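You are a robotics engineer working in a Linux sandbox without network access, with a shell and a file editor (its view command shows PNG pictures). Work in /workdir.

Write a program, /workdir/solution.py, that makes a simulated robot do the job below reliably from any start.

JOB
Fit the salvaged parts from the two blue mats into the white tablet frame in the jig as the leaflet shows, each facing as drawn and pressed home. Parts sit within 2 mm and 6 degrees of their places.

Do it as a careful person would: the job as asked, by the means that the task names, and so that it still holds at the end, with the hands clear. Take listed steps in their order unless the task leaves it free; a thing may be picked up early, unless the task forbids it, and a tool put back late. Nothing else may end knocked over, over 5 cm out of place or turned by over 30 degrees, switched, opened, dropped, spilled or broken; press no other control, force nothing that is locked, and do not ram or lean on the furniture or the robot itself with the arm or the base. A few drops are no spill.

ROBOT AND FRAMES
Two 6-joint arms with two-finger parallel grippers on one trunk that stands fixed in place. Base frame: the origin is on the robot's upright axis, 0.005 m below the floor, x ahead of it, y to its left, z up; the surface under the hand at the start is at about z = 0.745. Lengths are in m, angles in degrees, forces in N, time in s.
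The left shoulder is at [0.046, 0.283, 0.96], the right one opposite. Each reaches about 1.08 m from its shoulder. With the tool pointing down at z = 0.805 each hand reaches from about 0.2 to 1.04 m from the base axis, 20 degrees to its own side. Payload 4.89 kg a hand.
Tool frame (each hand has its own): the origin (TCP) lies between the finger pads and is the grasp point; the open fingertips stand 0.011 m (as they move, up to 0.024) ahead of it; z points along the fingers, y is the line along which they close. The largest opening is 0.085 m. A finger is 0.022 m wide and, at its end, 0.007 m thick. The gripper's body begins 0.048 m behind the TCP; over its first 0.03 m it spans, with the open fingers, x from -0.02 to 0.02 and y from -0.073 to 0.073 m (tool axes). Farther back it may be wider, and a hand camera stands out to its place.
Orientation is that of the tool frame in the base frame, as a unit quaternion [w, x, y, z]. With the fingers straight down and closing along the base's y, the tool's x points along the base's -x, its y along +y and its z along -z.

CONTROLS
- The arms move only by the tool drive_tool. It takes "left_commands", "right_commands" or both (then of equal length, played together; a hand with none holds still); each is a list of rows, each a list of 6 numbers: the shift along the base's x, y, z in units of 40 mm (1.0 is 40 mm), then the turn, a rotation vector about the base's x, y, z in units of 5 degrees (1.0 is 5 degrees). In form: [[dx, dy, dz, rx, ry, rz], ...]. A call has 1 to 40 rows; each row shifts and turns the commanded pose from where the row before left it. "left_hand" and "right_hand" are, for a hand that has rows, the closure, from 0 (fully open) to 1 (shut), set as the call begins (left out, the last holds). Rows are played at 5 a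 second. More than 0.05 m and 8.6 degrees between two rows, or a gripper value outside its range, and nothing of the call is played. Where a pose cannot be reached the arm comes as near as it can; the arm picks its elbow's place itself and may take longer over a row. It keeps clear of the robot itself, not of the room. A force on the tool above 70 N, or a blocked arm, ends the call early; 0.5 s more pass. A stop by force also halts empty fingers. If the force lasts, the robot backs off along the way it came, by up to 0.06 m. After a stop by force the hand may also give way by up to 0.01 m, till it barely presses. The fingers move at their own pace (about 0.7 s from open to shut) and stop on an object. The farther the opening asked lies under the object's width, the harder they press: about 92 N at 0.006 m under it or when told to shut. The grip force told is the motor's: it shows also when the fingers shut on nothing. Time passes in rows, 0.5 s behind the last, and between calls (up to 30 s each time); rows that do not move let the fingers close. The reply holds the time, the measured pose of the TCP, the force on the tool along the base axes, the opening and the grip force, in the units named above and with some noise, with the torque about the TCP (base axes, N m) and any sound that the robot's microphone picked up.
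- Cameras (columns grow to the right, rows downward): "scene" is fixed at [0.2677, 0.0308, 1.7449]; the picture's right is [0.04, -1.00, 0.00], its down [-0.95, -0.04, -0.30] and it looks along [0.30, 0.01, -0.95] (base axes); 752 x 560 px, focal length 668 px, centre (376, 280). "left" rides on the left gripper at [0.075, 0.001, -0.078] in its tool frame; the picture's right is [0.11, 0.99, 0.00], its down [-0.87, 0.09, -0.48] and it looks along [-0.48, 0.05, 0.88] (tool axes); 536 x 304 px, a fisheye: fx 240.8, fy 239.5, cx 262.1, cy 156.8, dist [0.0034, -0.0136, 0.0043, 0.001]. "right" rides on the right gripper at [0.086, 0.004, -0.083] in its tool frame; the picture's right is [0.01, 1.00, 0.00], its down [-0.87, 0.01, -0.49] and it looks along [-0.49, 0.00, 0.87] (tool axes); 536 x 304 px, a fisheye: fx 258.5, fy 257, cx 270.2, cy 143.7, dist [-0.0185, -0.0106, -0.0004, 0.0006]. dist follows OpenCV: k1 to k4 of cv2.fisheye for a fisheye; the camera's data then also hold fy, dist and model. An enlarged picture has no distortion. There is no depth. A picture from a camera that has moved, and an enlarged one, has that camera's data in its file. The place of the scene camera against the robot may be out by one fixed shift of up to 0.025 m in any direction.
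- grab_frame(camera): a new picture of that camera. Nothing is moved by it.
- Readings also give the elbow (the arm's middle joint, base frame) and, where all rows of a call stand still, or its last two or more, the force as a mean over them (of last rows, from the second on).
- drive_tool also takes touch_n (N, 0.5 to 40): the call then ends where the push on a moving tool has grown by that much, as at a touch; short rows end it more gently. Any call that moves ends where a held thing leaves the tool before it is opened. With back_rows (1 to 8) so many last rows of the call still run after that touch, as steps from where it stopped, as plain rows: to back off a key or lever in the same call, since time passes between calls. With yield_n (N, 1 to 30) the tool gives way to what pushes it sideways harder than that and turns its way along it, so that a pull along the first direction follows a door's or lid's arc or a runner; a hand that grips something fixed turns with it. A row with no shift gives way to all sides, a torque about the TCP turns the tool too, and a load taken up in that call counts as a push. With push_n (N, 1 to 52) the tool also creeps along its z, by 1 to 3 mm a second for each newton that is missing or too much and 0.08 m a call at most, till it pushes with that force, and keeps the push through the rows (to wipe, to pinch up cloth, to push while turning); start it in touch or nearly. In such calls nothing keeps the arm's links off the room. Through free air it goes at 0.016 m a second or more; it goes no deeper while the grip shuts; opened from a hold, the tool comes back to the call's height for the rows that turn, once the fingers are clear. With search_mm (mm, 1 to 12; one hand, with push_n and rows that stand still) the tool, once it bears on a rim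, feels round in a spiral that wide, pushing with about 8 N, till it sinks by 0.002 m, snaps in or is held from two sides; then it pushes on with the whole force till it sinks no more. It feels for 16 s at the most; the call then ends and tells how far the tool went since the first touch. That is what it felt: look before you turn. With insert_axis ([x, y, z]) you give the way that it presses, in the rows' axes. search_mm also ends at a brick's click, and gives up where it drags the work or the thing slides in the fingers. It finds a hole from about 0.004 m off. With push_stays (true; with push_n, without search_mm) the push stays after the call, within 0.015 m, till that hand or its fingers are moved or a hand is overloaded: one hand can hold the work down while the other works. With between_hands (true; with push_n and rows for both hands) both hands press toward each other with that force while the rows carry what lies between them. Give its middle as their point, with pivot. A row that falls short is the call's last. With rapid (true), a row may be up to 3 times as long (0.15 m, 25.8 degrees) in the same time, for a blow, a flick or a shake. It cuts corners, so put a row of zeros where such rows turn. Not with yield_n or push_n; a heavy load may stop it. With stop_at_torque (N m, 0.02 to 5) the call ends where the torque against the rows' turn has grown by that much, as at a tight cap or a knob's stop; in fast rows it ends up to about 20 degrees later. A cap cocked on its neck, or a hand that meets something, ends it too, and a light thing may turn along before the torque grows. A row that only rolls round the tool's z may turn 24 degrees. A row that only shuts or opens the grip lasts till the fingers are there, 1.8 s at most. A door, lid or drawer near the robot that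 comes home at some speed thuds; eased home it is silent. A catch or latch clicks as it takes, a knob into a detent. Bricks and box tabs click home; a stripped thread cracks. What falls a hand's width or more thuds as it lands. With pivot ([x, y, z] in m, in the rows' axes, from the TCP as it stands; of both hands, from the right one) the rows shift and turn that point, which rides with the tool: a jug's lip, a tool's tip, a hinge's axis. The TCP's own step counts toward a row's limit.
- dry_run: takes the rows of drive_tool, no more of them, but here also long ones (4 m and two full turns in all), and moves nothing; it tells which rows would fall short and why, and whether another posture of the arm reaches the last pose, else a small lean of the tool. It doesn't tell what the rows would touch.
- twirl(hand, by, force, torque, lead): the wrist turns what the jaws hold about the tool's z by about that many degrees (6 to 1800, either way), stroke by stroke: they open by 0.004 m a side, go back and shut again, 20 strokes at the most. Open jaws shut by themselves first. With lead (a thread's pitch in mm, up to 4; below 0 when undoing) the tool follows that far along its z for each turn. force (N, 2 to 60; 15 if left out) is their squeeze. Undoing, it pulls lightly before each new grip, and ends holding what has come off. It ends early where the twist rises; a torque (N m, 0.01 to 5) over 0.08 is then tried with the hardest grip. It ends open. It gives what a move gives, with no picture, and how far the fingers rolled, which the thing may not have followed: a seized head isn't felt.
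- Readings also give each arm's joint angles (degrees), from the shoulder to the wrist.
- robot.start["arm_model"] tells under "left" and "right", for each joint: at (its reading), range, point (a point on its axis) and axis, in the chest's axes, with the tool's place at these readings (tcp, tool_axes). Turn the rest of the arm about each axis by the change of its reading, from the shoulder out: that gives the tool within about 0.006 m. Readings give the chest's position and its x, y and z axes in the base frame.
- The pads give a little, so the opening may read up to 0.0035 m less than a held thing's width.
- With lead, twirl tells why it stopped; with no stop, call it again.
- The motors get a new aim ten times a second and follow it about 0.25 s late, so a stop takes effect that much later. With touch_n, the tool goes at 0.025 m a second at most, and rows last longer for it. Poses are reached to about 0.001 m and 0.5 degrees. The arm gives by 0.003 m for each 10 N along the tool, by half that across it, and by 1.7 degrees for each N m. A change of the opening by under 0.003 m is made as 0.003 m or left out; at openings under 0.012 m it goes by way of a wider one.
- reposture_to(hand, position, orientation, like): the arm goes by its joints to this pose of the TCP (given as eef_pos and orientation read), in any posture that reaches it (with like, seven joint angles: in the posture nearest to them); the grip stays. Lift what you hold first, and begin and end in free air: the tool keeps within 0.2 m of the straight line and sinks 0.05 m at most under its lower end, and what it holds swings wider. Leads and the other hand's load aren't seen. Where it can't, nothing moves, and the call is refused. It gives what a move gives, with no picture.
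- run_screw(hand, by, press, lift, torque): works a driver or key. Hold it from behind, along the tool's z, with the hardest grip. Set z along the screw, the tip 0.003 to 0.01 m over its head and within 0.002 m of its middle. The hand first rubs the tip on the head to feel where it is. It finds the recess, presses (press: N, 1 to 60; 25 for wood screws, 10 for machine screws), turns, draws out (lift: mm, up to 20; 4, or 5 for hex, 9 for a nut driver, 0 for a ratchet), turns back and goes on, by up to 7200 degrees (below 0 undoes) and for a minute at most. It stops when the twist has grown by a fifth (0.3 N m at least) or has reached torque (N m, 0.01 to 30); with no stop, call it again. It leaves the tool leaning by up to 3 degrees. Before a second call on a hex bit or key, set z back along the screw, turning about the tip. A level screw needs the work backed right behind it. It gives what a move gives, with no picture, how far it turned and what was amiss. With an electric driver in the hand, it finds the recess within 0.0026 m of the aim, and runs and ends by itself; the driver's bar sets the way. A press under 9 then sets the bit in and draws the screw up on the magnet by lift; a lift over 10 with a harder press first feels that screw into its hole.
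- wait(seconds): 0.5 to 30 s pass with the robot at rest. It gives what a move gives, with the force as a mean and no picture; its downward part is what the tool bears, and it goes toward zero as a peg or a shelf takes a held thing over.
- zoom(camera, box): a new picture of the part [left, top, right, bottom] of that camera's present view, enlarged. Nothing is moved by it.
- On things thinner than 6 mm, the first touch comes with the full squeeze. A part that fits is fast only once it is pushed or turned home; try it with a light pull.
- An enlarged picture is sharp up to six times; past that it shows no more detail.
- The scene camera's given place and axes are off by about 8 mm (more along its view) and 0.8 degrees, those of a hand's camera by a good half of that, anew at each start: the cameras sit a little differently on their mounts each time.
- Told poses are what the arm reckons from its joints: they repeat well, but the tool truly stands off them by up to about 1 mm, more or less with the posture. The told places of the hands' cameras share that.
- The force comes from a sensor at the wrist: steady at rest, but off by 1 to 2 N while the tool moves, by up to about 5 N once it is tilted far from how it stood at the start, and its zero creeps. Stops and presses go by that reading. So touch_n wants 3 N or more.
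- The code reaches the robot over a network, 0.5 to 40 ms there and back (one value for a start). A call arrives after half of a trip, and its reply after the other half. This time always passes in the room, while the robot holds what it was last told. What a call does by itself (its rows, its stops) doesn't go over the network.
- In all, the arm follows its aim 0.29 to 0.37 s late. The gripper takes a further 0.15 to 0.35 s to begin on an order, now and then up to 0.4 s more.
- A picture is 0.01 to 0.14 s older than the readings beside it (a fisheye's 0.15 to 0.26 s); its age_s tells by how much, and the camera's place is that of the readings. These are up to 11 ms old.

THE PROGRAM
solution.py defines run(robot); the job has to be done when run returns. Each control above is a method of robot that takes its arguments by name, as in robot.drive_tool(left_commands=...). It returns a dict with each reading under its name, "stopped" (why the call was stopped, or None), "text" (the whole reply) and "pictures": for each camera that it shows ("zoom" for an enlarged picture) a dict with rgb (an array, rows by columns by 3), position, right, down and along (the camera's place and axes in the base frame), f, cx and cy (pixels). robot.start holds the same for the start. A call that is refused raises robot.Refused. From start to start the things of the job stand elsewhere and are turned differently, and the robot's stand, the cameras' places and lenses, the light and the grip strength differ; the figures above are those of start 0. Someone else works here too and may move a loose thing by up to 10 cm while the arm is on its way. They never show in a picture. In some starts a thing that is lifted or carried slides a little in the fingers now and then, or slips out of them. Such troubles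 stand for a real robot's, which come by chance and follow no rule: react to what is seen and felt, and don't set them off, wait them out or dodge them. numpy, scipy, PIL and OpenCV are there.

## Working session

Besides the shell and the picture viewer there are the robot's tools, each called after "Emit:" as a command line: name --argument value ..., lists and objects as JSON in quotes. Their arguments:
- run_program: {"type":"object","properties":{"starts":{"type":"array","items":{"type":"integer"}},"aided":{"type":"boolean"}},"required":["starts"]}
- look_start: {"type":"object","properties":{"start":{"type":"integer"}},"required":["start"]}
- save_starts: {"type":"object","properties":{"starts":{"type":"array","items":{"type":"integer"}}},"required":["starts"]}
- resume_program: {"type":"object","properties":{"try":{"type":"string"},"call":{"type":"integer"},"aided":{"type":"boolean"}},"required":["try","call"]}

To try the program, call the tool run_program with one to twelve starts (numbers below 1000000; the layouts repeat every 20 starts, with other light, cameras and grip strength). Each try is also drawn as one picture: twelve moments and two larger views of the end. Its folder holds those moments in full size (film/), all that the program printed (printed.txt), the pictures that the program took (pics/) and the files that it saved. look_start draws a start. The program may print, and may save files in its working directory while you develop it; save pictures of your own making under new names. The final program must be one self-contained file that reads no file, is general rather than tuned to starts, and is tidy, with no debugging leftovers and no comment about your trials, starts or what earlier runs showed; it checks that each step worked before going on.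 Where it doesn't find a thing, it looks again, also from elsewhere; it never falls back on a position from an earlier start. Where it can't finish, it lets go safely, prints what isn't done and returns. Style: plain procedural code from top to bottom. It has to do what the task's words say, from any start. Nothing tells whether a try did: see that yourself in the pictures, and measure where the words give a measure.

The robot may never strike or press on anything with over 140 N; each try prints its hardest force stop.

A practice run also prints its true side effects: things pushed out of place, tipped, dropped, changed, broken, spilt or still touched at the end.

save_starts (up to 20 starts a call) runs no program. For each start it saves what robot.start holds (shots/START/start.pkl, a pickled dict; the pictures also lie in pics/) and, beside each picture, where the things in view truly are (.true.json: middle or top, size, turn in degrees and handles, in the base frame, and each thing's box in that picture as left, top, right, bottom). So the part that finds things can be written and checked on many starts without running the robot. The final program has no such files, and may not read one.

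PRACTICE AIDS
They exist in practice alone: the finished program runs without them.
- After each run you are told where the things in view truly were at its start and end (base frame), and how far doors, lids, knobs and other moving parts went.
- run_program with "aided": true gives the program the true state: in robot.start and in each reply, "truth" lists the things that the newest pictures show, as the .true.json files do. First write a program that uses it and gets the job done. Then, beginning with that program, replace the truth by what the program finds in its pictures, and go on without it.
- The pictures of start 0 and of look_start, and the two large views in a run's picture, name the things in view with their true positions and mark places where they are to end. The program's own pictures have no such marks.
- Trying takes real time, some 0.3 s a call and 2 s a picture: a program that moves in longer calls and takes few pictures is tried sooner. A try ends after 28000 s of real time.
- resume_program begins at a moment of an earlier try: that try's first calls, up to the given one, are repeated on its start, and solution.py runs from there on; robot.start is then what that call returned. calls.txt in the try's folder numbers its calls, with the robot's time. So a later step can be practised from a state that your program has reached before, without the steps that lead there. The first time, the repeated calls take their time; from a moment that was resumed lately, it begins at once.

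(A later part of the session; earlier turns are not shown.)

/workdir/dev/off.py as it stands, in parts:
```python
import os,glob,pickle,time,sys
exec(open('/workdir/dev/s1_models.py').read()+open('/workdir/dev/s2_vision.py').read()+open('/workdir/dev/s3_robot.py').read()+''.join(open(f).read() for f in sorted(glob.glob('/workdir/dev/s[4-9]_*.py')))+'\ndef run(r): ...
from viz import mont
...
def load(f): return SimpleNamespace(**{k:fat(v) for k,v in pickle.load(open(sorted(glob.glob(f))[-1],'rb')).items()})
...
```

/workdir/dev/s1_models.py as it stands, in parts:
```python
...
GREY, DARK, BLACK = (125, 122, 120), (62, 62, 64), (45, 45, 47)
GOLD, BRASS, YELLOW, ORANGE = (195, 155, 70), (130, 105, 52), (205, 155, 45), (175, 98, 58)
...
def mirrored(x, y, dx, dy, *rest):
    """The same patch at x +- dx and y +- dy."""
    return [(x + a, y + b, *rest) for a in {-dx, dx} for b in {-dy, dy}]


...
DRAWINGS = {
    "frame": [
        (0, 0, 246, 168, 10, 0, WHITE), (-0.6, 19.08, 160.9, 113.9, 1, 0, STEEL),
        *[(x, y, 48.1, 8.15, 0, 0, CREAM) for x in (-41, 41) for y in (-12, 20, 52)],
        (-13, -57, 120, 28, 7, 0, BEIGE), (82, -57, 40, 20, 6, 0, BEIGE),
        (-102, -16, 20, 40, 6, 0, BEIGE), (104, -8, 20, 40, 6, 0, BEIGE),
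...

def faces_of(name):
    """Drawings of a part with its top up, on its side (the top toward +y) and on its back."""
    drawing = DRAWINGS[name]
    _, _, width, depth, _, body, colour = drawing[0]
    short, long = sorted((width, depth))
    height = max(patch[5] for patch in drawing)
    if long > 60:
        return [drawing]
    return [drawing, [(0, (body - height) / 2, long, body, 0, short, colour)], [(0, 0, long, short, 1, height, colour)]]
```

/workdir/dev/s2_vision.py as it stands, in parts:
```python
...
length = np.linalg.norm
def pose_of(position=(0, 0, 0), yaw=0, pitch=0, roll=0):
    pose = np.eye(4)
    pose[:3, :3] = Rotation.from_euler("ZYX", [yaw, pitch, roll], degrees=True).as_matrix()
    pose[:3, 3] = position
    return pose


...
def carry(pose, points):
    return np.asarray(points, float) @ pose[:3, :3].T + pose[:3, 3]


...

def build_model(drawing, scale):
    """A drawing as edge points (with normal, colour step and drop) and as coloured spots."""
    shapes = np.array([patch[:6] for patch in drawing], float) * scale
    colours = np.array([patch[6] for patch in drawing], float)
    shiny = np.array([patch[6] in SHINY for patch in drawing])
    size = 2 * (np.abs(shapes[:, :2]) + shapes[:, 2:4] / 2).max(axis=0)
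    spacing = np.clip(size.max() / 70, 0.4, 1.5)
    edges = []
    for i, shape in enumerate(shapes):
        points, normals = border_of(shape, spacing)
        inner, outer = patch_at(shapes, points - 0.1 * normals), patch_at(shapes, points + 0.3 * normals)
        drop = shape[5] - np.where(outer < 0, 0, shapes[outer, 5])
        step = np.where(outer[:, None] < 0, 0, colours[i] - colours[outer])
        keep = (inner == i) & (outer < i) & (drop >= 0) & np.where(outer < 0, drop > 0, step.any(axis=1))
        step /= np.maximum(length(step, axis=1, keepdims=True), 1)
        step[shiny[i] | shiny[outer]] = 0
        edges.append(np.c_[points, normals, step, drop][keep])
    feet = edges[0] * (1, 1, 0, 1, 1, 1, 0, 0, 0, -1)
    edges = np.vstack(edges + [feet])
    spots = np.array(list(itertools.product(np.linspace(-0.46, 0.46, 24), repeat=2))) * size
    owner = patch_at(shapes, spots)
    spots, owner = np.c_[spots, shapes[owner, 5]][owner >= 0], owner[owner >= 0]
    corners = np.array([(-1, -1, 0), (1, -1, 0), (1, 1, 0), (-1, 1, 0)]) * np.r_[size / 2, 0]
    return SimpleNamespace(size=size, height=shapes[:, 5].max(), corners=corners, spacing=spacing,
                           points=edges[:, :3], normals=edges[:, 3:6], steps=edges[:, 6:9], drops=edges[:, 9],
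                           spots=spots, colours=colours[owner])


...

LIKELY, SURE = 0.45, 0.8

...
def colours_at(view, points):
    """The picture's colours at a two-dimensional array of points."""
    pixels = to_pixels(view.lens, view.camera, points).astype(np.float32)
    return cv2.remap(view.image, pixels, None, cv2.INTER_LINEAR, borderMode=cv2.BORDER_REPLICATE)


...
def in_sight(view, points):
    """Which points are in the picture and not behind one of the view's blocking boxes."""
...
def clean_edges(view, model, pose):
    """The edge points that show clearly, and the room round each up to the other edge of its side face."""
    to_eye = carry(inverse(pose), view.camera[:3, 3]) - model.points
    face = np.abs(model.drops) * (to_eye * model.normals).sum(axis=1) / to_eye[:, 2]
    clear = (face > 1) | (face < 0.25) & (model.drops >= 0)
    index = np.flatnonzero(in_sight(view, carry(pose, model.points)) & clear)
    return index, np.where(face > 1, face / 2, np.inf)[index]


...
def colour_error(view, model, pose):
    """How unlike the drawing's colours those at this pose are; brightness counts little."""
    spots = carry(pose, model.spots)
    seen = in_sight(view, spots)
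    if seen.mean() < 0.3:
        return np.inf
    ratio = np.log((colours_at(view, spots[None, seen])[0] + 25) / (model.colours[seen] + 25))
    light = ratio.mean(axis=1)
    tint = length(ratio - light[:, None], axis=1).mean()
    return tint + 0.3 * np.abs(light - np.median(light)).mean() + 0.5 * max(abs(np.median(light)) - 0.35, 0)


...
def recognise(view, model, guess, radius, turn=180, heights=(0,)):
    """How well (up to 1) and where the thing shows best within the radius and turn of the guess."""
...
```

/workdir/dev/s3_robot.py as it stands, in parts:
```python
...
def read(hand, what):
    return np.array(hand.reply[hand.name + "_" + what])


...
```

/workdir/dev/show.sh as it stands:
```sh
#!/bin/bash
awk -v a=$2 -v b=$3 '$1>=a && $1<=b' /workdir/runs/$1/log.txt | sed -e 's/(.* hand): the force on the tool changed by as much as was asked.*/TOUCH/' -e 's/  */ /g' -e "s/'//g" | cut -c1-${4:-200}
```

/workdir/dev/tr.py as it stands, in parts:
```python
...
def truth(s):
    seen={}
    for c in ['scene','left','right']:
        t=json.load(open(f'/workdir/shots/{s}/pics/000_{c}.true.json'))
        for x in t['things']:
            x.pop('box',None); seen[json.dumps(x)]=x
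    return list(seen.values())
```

View /tmp/v.png

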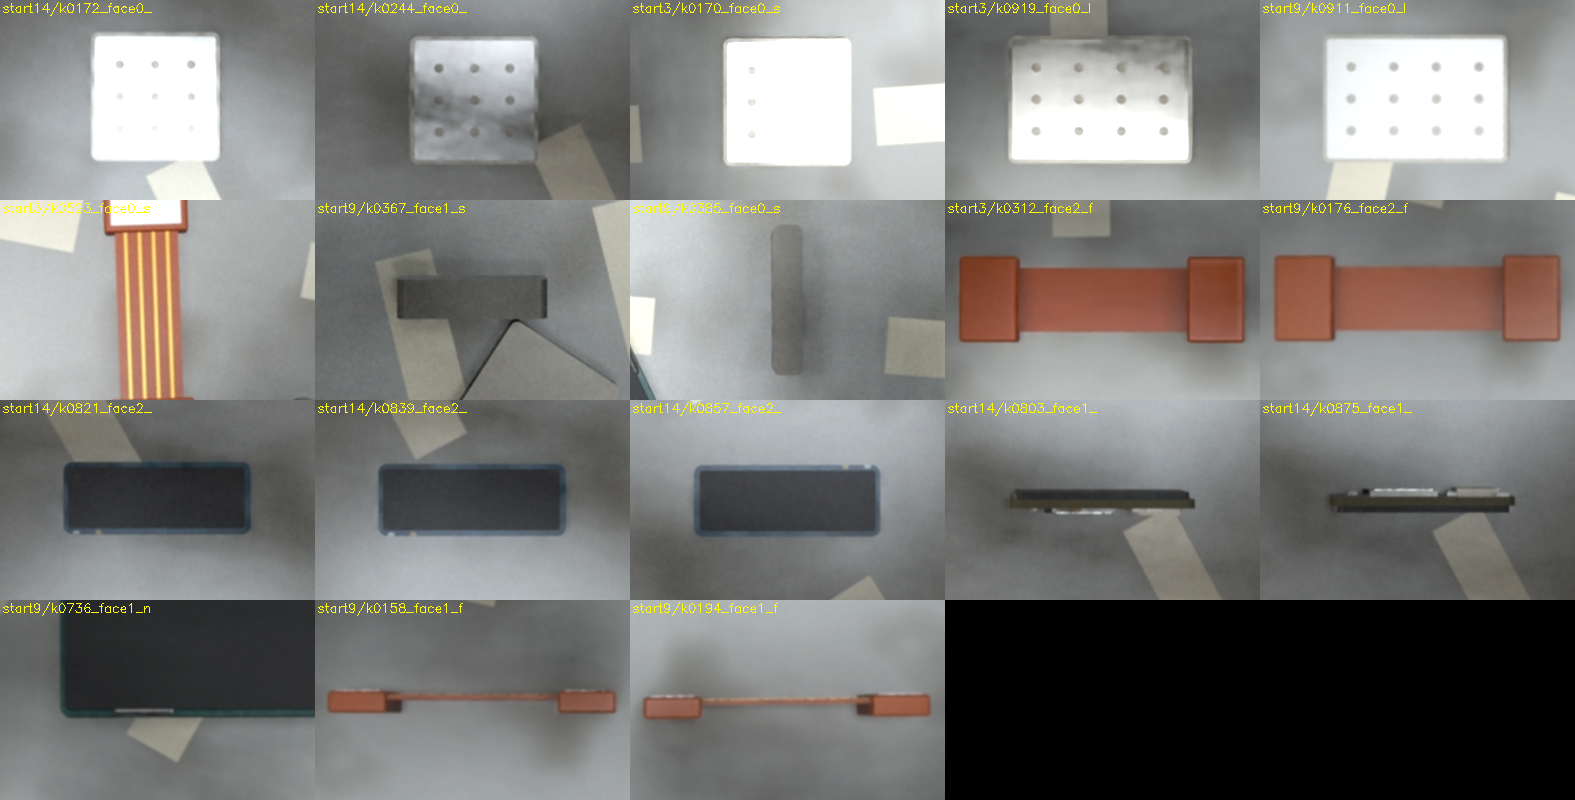

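```bash
cd /workdir/dev && cat > a.py <<'E'
from off import *
from collections import defaultdict
R=defaultdict(list)
def parts(view,model,pose):
    spots = carry(pose, model.spots); seen = in_sight(view, spots)
    if seen.mean()<.3: return None
    ratio = np.log((colours_at(view, spots[None, seen])[0] + 25) / (model.colours[seen] + 25))
    light = ratio.mean(axis=1)
    return length(ratio - light[:, None], axis=1).mean(), np.abs(light - np.median(light)).mean(), np.median(light)
for f in sorted(glob.glob('../runs/017_*/k*_see_*.pkl')):
    d=load(f); n=f.split('_see_')[1][:-4].replace('_',' ')
    m=build_model(DRAWINGS[n],d.scale); p=parts(d.views[0],m,d.pose)
    if p: R[n].append((*p,f[17:25]))
for n,v in R.items():
    a=np.array([x[:3] for x in v]); print(n.ljust(18),len(a),'tint',np.percentile(a[:,0],[0,50,90,100]),'var',np.percentile(a[:,1],[50,100]),'light',np.percentile(a[:,2],[0,50,100]), [x[3] for x in v if x[0]>.3][:6])
d=load('../runs/017_start40/k*survey*')
for v in d.views: print(v.image.shape,v.lens['f'])
d=load('../runs/017_start40/k*search*')
for v in d.views: print(v.image.shape,v.lens['f'])
E
python3 a.py; ./show.sh 017_start40 1 2000 220 | grep -B12 -A2 "left the tool" | cut -c1-200; ./show.sh 017_start46 1 2000 220 | grep -B6 -A2 "left the tool"| cut -c1-200
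```

```text
charging board     25 tint [0.14 0.21 0.27 0.29] var [0.12 0.22] light [-0.43 -0.01  0.4 ] []
main board         12 tint [0.13 0.16 0.17 0.19] var [0.19 0.28] light [-0.18 -0.05  0.14] []
square shield can  26 tint [0.01 0.03 0.06 0.08] var [0.04 0.26] light [-0.57  0.03  0.38] []
long shield can    9 tint [0.02 0.03 0.05 0.06] var [0.07 0.35] light [-0.66 -0.08  0.21] []
flex link          9 tint [0.09 0.17 0.25 0.26] var [0.12 0.18] light [-0.59  0.15  0.39] []
headphone jack     9 tint [0.05 0.08 0.09 0.09] var [0.11 0.15] light [-0.43 -0.28 -0.01] []
side key           25 tint [0.01 0.24 0.3  0.3 ] var [0.04 0.14] light [-0.68 -0.17  0.17] ['40/k0298', '40/k0300', '40/k0325', '40/k0352', '40/k0397']
camera module      9 tint [0.03 0.05 0.11 0.33] var [0.15 0.57] light [-0.2   0.13  0.45] ['42/k0294']
aerial block       6 tint [0.05 0.09 0.13 0.13] var [0.11 0.15] light [-0.23 -0.14 -0.07] []
buzzer motor       6 tint [0.1  0.1  0.12 0.13] var [0.19 0.25] light [-0.26 -0.05  0.12] []
narrow board       6 tint [0.1  0.14 0.19 0.2 ] var [0.13 0.16] light [-0.28  0.09  0.26] []
speaker            20 tint [0.03 0.03 0.04 0.04] var [0.08 0.13] light [-0.33 -0.05  0.21] []
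battery            20 tint [0.04 0.05 0.05 0.05] var [0.23 0.32] light [-0.51 -0.31 -0.06] []
(997, 892, 3) 1169.45
(993, 905, 3) 1276.75
258 411 . l 11 {left_hand: 0.0} [585.6 244.5 823.5] [0.6 0.5 0.6] w 84.7 g 0 
259 411 see 0.989 <-0.61 -0.28 1.13 | -179.91 0.03 0.03>
260 413 . l 5 [547.1 237.9 797.4] [1.3 0.5 0.6] w 84.7 g 0 
261 413 see 0.945 <-0.07 -0.27 -0.18 | -0.02 0.01 -0.23>
261 413 seen <546.80 237.15 756.21 | -91.77 0.00 0.00> moved <-0.64 -0.25 0.54 | 0.09 0.00 0.00>
262 415 . l 3 {left_hand: 0.81} [546.9 236.5 789.1] [0.5 0.5 0.9] w 16.3 g 0 
263 416 . l 1 {left_hand: 0.81} [546.9 236.5 789.1] [0.6 0.2 0.9] w 16.3 g 0 
264 418 . l 7 {touch_n: 4} [547.1 236.4 782.1] [0.6 0. 0.8] w 16.3 g 0 
265 420 . l 1 {left_hand: 0.99} [547.1 236.4 782.1] [0.4 0.1 0.7] w 4.0 g 53 
265 420 grip -0.116 52.8 depth 3.261 [0.4 0.1 0.7] <-0.43 0.63 -25.89 | -90.05 -0.23 -0.23>
266 421 . l 2 [547.1 236.2 788.3] [ 0.5 -0.1 0.3] w 4.0 g 53 
267 422 . l 1 [547. 236.4 808.2] [0.4 0. 0.3] w 4.0 g 53 
268 424 . l 10 [666. 161.5 808.2] [0.6 0.2 0.5] w 0.0 g 41 heard: thud / stopped in row 6 (left hand): the held thing left the tool; the commanded pose is now the measured one
268 424 ERR the left arm was stopped: stopped in row 6 (left hand): the held thing left the tool; the commanded pose is now the measured one
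269 425 . l 2 [665.7 161.8 838.8] [0.4 0.3 0.6] w 0.0 g 41 
270 425 . r 1 [ 399.4 -502.9 946.5] [ 0.3 -0.1 0. ] w 0.0 g 46 
--
356 543 . l 4 {push_n: 8} [726.2 123.8 794.4] [-1.3 1.6 8.7] w 4.4 g 55 
357 545 . l 4 {push_n: 14} [726.2 123.9 794.3] [-0.7 0.2 15.6] w 4.4 g 54 
358 546 . l 4 {push_n: 20} [726.2 124. 794.3] [-2.1 0.4 18.8] w 4.4 g 54 
359 548 . l 4 {push_n: 26} [726.2 123.9 794.2] [-1.9 1.5 23.9] w 4.4 g 54 
360 549 . l 4 {push_n: 32} [726. 124.2 794.1] [-0.1 -0.7 32.8] w 4.4 g 54 
361 551 . l 4 {push_n: 38} [726. 124.2 794.1] [-2.9 1.1 37.3] w 4.4 g 54 
362 552 . l 4 {push_n: 44} [726.2 124.4 793.8] [-1.1 0.9 43.9] w 4.4 g 55 
363 554 . l 4 {push_n: 50} [726.2 124.5 793.7] [-3.2 1.7 50.6] w 4.4 g 54 
364 555 . l 4 {push_n: 52} [726.1 124.6 793.6] [-2.4 0.3 52.4] w 4.4 g 54 
365 557 . l 4 {push_n: 52} [726. 124.8 793.6] [-0.3 1.2 53.4] w 4.4 g 54 
365 557 pressed [-0.3 1.2 53.4] False [-5. 3. 0.]
366 558 . l 5 [726.2 124.3 793.9] [-4.9 2.7 9.6] w 4.4 g 54 
367 560 . l 2 [726.6 123.5 830.3] [0.8 0.2 0.3] w 0.0 g 44 stopped in row 2 (left hand): the held thing left the tool; the commanded pose is now the measured one
368 562 . l 5 {left_hand: 0.0} [765.2 132. 826.8] [0.8 0.1 0.4] w 85.1 g 0 
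369 562 frame 0.882 <0.67 -0.03 0.09 | -0.12 0.01 0.01>
55 122 . r 1 {right_hand: 0.39} [ 675.9 -213.9 778.5] [0.4 0. 0.3] w 52.0 g 0 
56 124 . r 9 {touch_n: 4} [ 676.2 -214. 769.4] [0. 0.3 0.2] w 52.0 g 0 
57 125 . r 1 {right_hand: 0.57} [ 676.2 -214. 769.4] [0.1 0.2 0.1] w 39.6 g 23 
57 125 grip 0.019 22.6 depth 4.525 [0.1 0.2 0.1] <-0.46 0.17 -19.96 | 90.21 -0.11 -0.12>
58 126 . r 2 [ 676. -214.2 775. ] [ 0.3 -0.4 0.2] w 39.6 g 24 
59 127 . r 1 [ 675.8 -214.1 794.3] [ 0.1 0. -0.5] w 39.6 g 23 
60 132 . r 25 [598. -55.3 794.1] [ 0.2 0. -0.1] w 36.0 g 0 stopped in row 24 (right hand): the held thing left the tool; the commanded pose is now the measured one
60 132 ERR the right arm was stopped: stopped in row 24 (right hand): the held thing left the tool; the commanded pose is now the measured one
61 133 . l 1 [399.8 504. 946. ] [-0.2 0. 0.1] w 84.8 g 0 
62 134 . r 2 [598.3 -55.2 837.7] [ 0. 0.5 -0.6] w 36.0 g 0 Traceback (most recent call last):
  File "/workdir/dev/a.py", line 18, in <module>
    d=load('../runs/017_start40/k*search*')
  File "/workdir/dev/off.py", line 11, in load
    def load(f): return SimpleNamespace(**{k:fat(v) for k,v in pickle.load(open(sorted(glob.glob(f))[-1],'rb')).items()})
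                                                                                ~~~~~~~~~~~~~~~~~~~~^^^^
IndexError: list index out of range
```

```bash
cd /workdir/dev && cp s1_models.py old/s1_v1.py && cp s2_vision.py old/s2_v1.py && cp s3_robot.py old/s3_v1.py && cp s4_survey.py old/s4_v1.py && python3 - <<'E'
import re
s=open('s1_models.py').read()
s=s[:s.index('def faces_of')]+'''def faces_of(name):
    """Drawings of a part with its top up, on its side and on its back; the long parts do not tumble."""
    drawing = DRAWINGS[name]
    _, _, width, depth, _, body, colour = drawing[0]
    short, long = sorted((width, depth))
    height = max(patch[5] for patch in drawing)
    if long > 60:
        return [drawing]
    if name == "flex link":
        return [drawing, mirrored(0, 0, 16, 0, 8, 3, 0, 12, ORANGE), drawing[:3]]
    if name.endswith("board"):
        body, colour = 2.4, BLACK
    return [drawing, [(0, 0, long, body, 0, short, colour)], [(0, 0, long, short, 1, height, colour)]]
'''
open('s1_models.py','w').write(s)
s=open('s2_vision.py').read()
s=s.replace('''    tint = length(ratio - light[:, None], axis=1).mean()
''','''    tint = length(ratio - light[:, None], axis=1).mean()
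    tint += 4 * max(tint - 0.12 - np.log(model.colours + 25).std(axis=1).mean(), 0)
''')
s=s.replace("LIKELY, SURE = 0.45, 0.8","FAINT, LIKELY, SURE = 0.3, 0.45, 0.8")
s=s.replace('''def build_model(drawing, scale):
    """A drawing as edge points (with normal, colour step and drop) and as coloured spots."""''','''def build_model(drawing, scale, rough=False):
    """A drawing as edge points (with normal, colour step and drop) and as coloured spots.

    A rough model also counts edges that run into the foot of their side face.
    """''')
s=s.replace("corners=corners, spacing=spacing,\n","corners=corners, spacing=spacing, rough=rough,\n")
s=s.replace("clear = (face > 1) | (face < 0.25) & (model.drops >= 0)","clear = (face > 1) | ((face < 0.25) | model.rough) & (model.drops >= 0)")
open('s2_vision.py','w').write(s)
E
cat > a.py <<'E'
from off import *
from collections import defaultdict
R=defaultdict(list)
for f in sorted(glob.glob('../runs/021_*/k*_face*.pkl')):
    d=load(f); n=f.split('_face')[1][2:-4].replace('_',' '); fc=int(f.split('_face')[1][0])
    ms=[build_model(x,d.scale,i>0) for i,x in enumerate(faces_of(n))]
    g=pose_of((*np.array(d.truth['centre'][:2])*1000,d.frame[2,3]))
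    R[n,fc].append('/'.join('%2.0f'%(100*recognise(d.views[0],m,g,10)[0]) for m in ms))
for k in sorted(R): print(k,' '.join(R[k]))
E
python3 a.py; cat t10.py | head -40
```

```text
('aerial block', 0) 95/76/94
('aerial block', 1) 12/88/27
('aerial block', 2) 17/31/95
('buzzer motor', 0) 92/48/75 92/54/74 94/55/76
('buzzer motor', 1) 13/74/14  0/70/17  4/67/13  7/74/13  5/69/11
('buzzer motor', 2) 29/52/94 23/36/92 24/39/96
('camera module', 0) 95/48/71 94/57/72
('camera module', 1) 13/89/46
('camera module', 2) 17/68/96 33/86/96 21/67/98
('charging board', 0) 85/23/73 85/25/69 81/24/77 82/36/79 81/39/82
('flex link', 0) 89/24/54 91/23/76 94/36/81 91/26/65
('flex link', 1)  0/86/ 0  0/87/ 0
('flex link', 2) 62/32/91 49/32/87
('headphone jack', 0) 94/50/79 85/55/79 90/48/72 91/51/66
('headphone jack', 1) 13/98/52
('headphone jack', 2) 21/56/96 26/56/86 27/55/99
('long shield can', 0) 93/66/93 98/43/98
('long shield can', 1) 38/97/38 38/97/38
('long shield can', 2) 97/45/97
('narrow board', 0) 82/35/80 80/33/79
('narrow board', 1) 13/93/38  9/88/32  5/89/26
('narrow board', 2) 45/54/97 41/54/96 41/51/96 38/45/96 39/46/98
('side key', 0) 91/64/51 90/57/91
('side key', 1) 79/69/53
('speaker', 0) 97/51/95 97/62/95
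('speaker', 1) 19/93/50 20/93/51 18/91/35 11/92/42
('speaker', 2) 97/44/95 97/56/95
('square shield can', 0) 89/31/89 94/65/94 70/38/70 69/55/69
('square shield can', 1) 29/97/29 29/97/29 28/96/28
('square shield can', 2) 98/36/98 97/45/97
exec(open('off.py').read())
ims=[];lab=[]
for face in (1,2):
  for n in DRAWINGS:
    fs=sorted(glob.glob(f'../runs/021_start*/k*face{face}_'+n.replace(' ','_')+'*'))
    if not fs: continue
    d=load(fs[0]);m=build_model(faces_of(n)[face],d.scale)
    for v in d.views:
        ims.append(overlay(v,[(m,d.pose)],centre=np.array(d.truth['centre'])*1000,half=max(14,m.size.max()*0.65),size=170));lab.append(n[:10]+str(face))
mont(ims,8,labels=lab)
```

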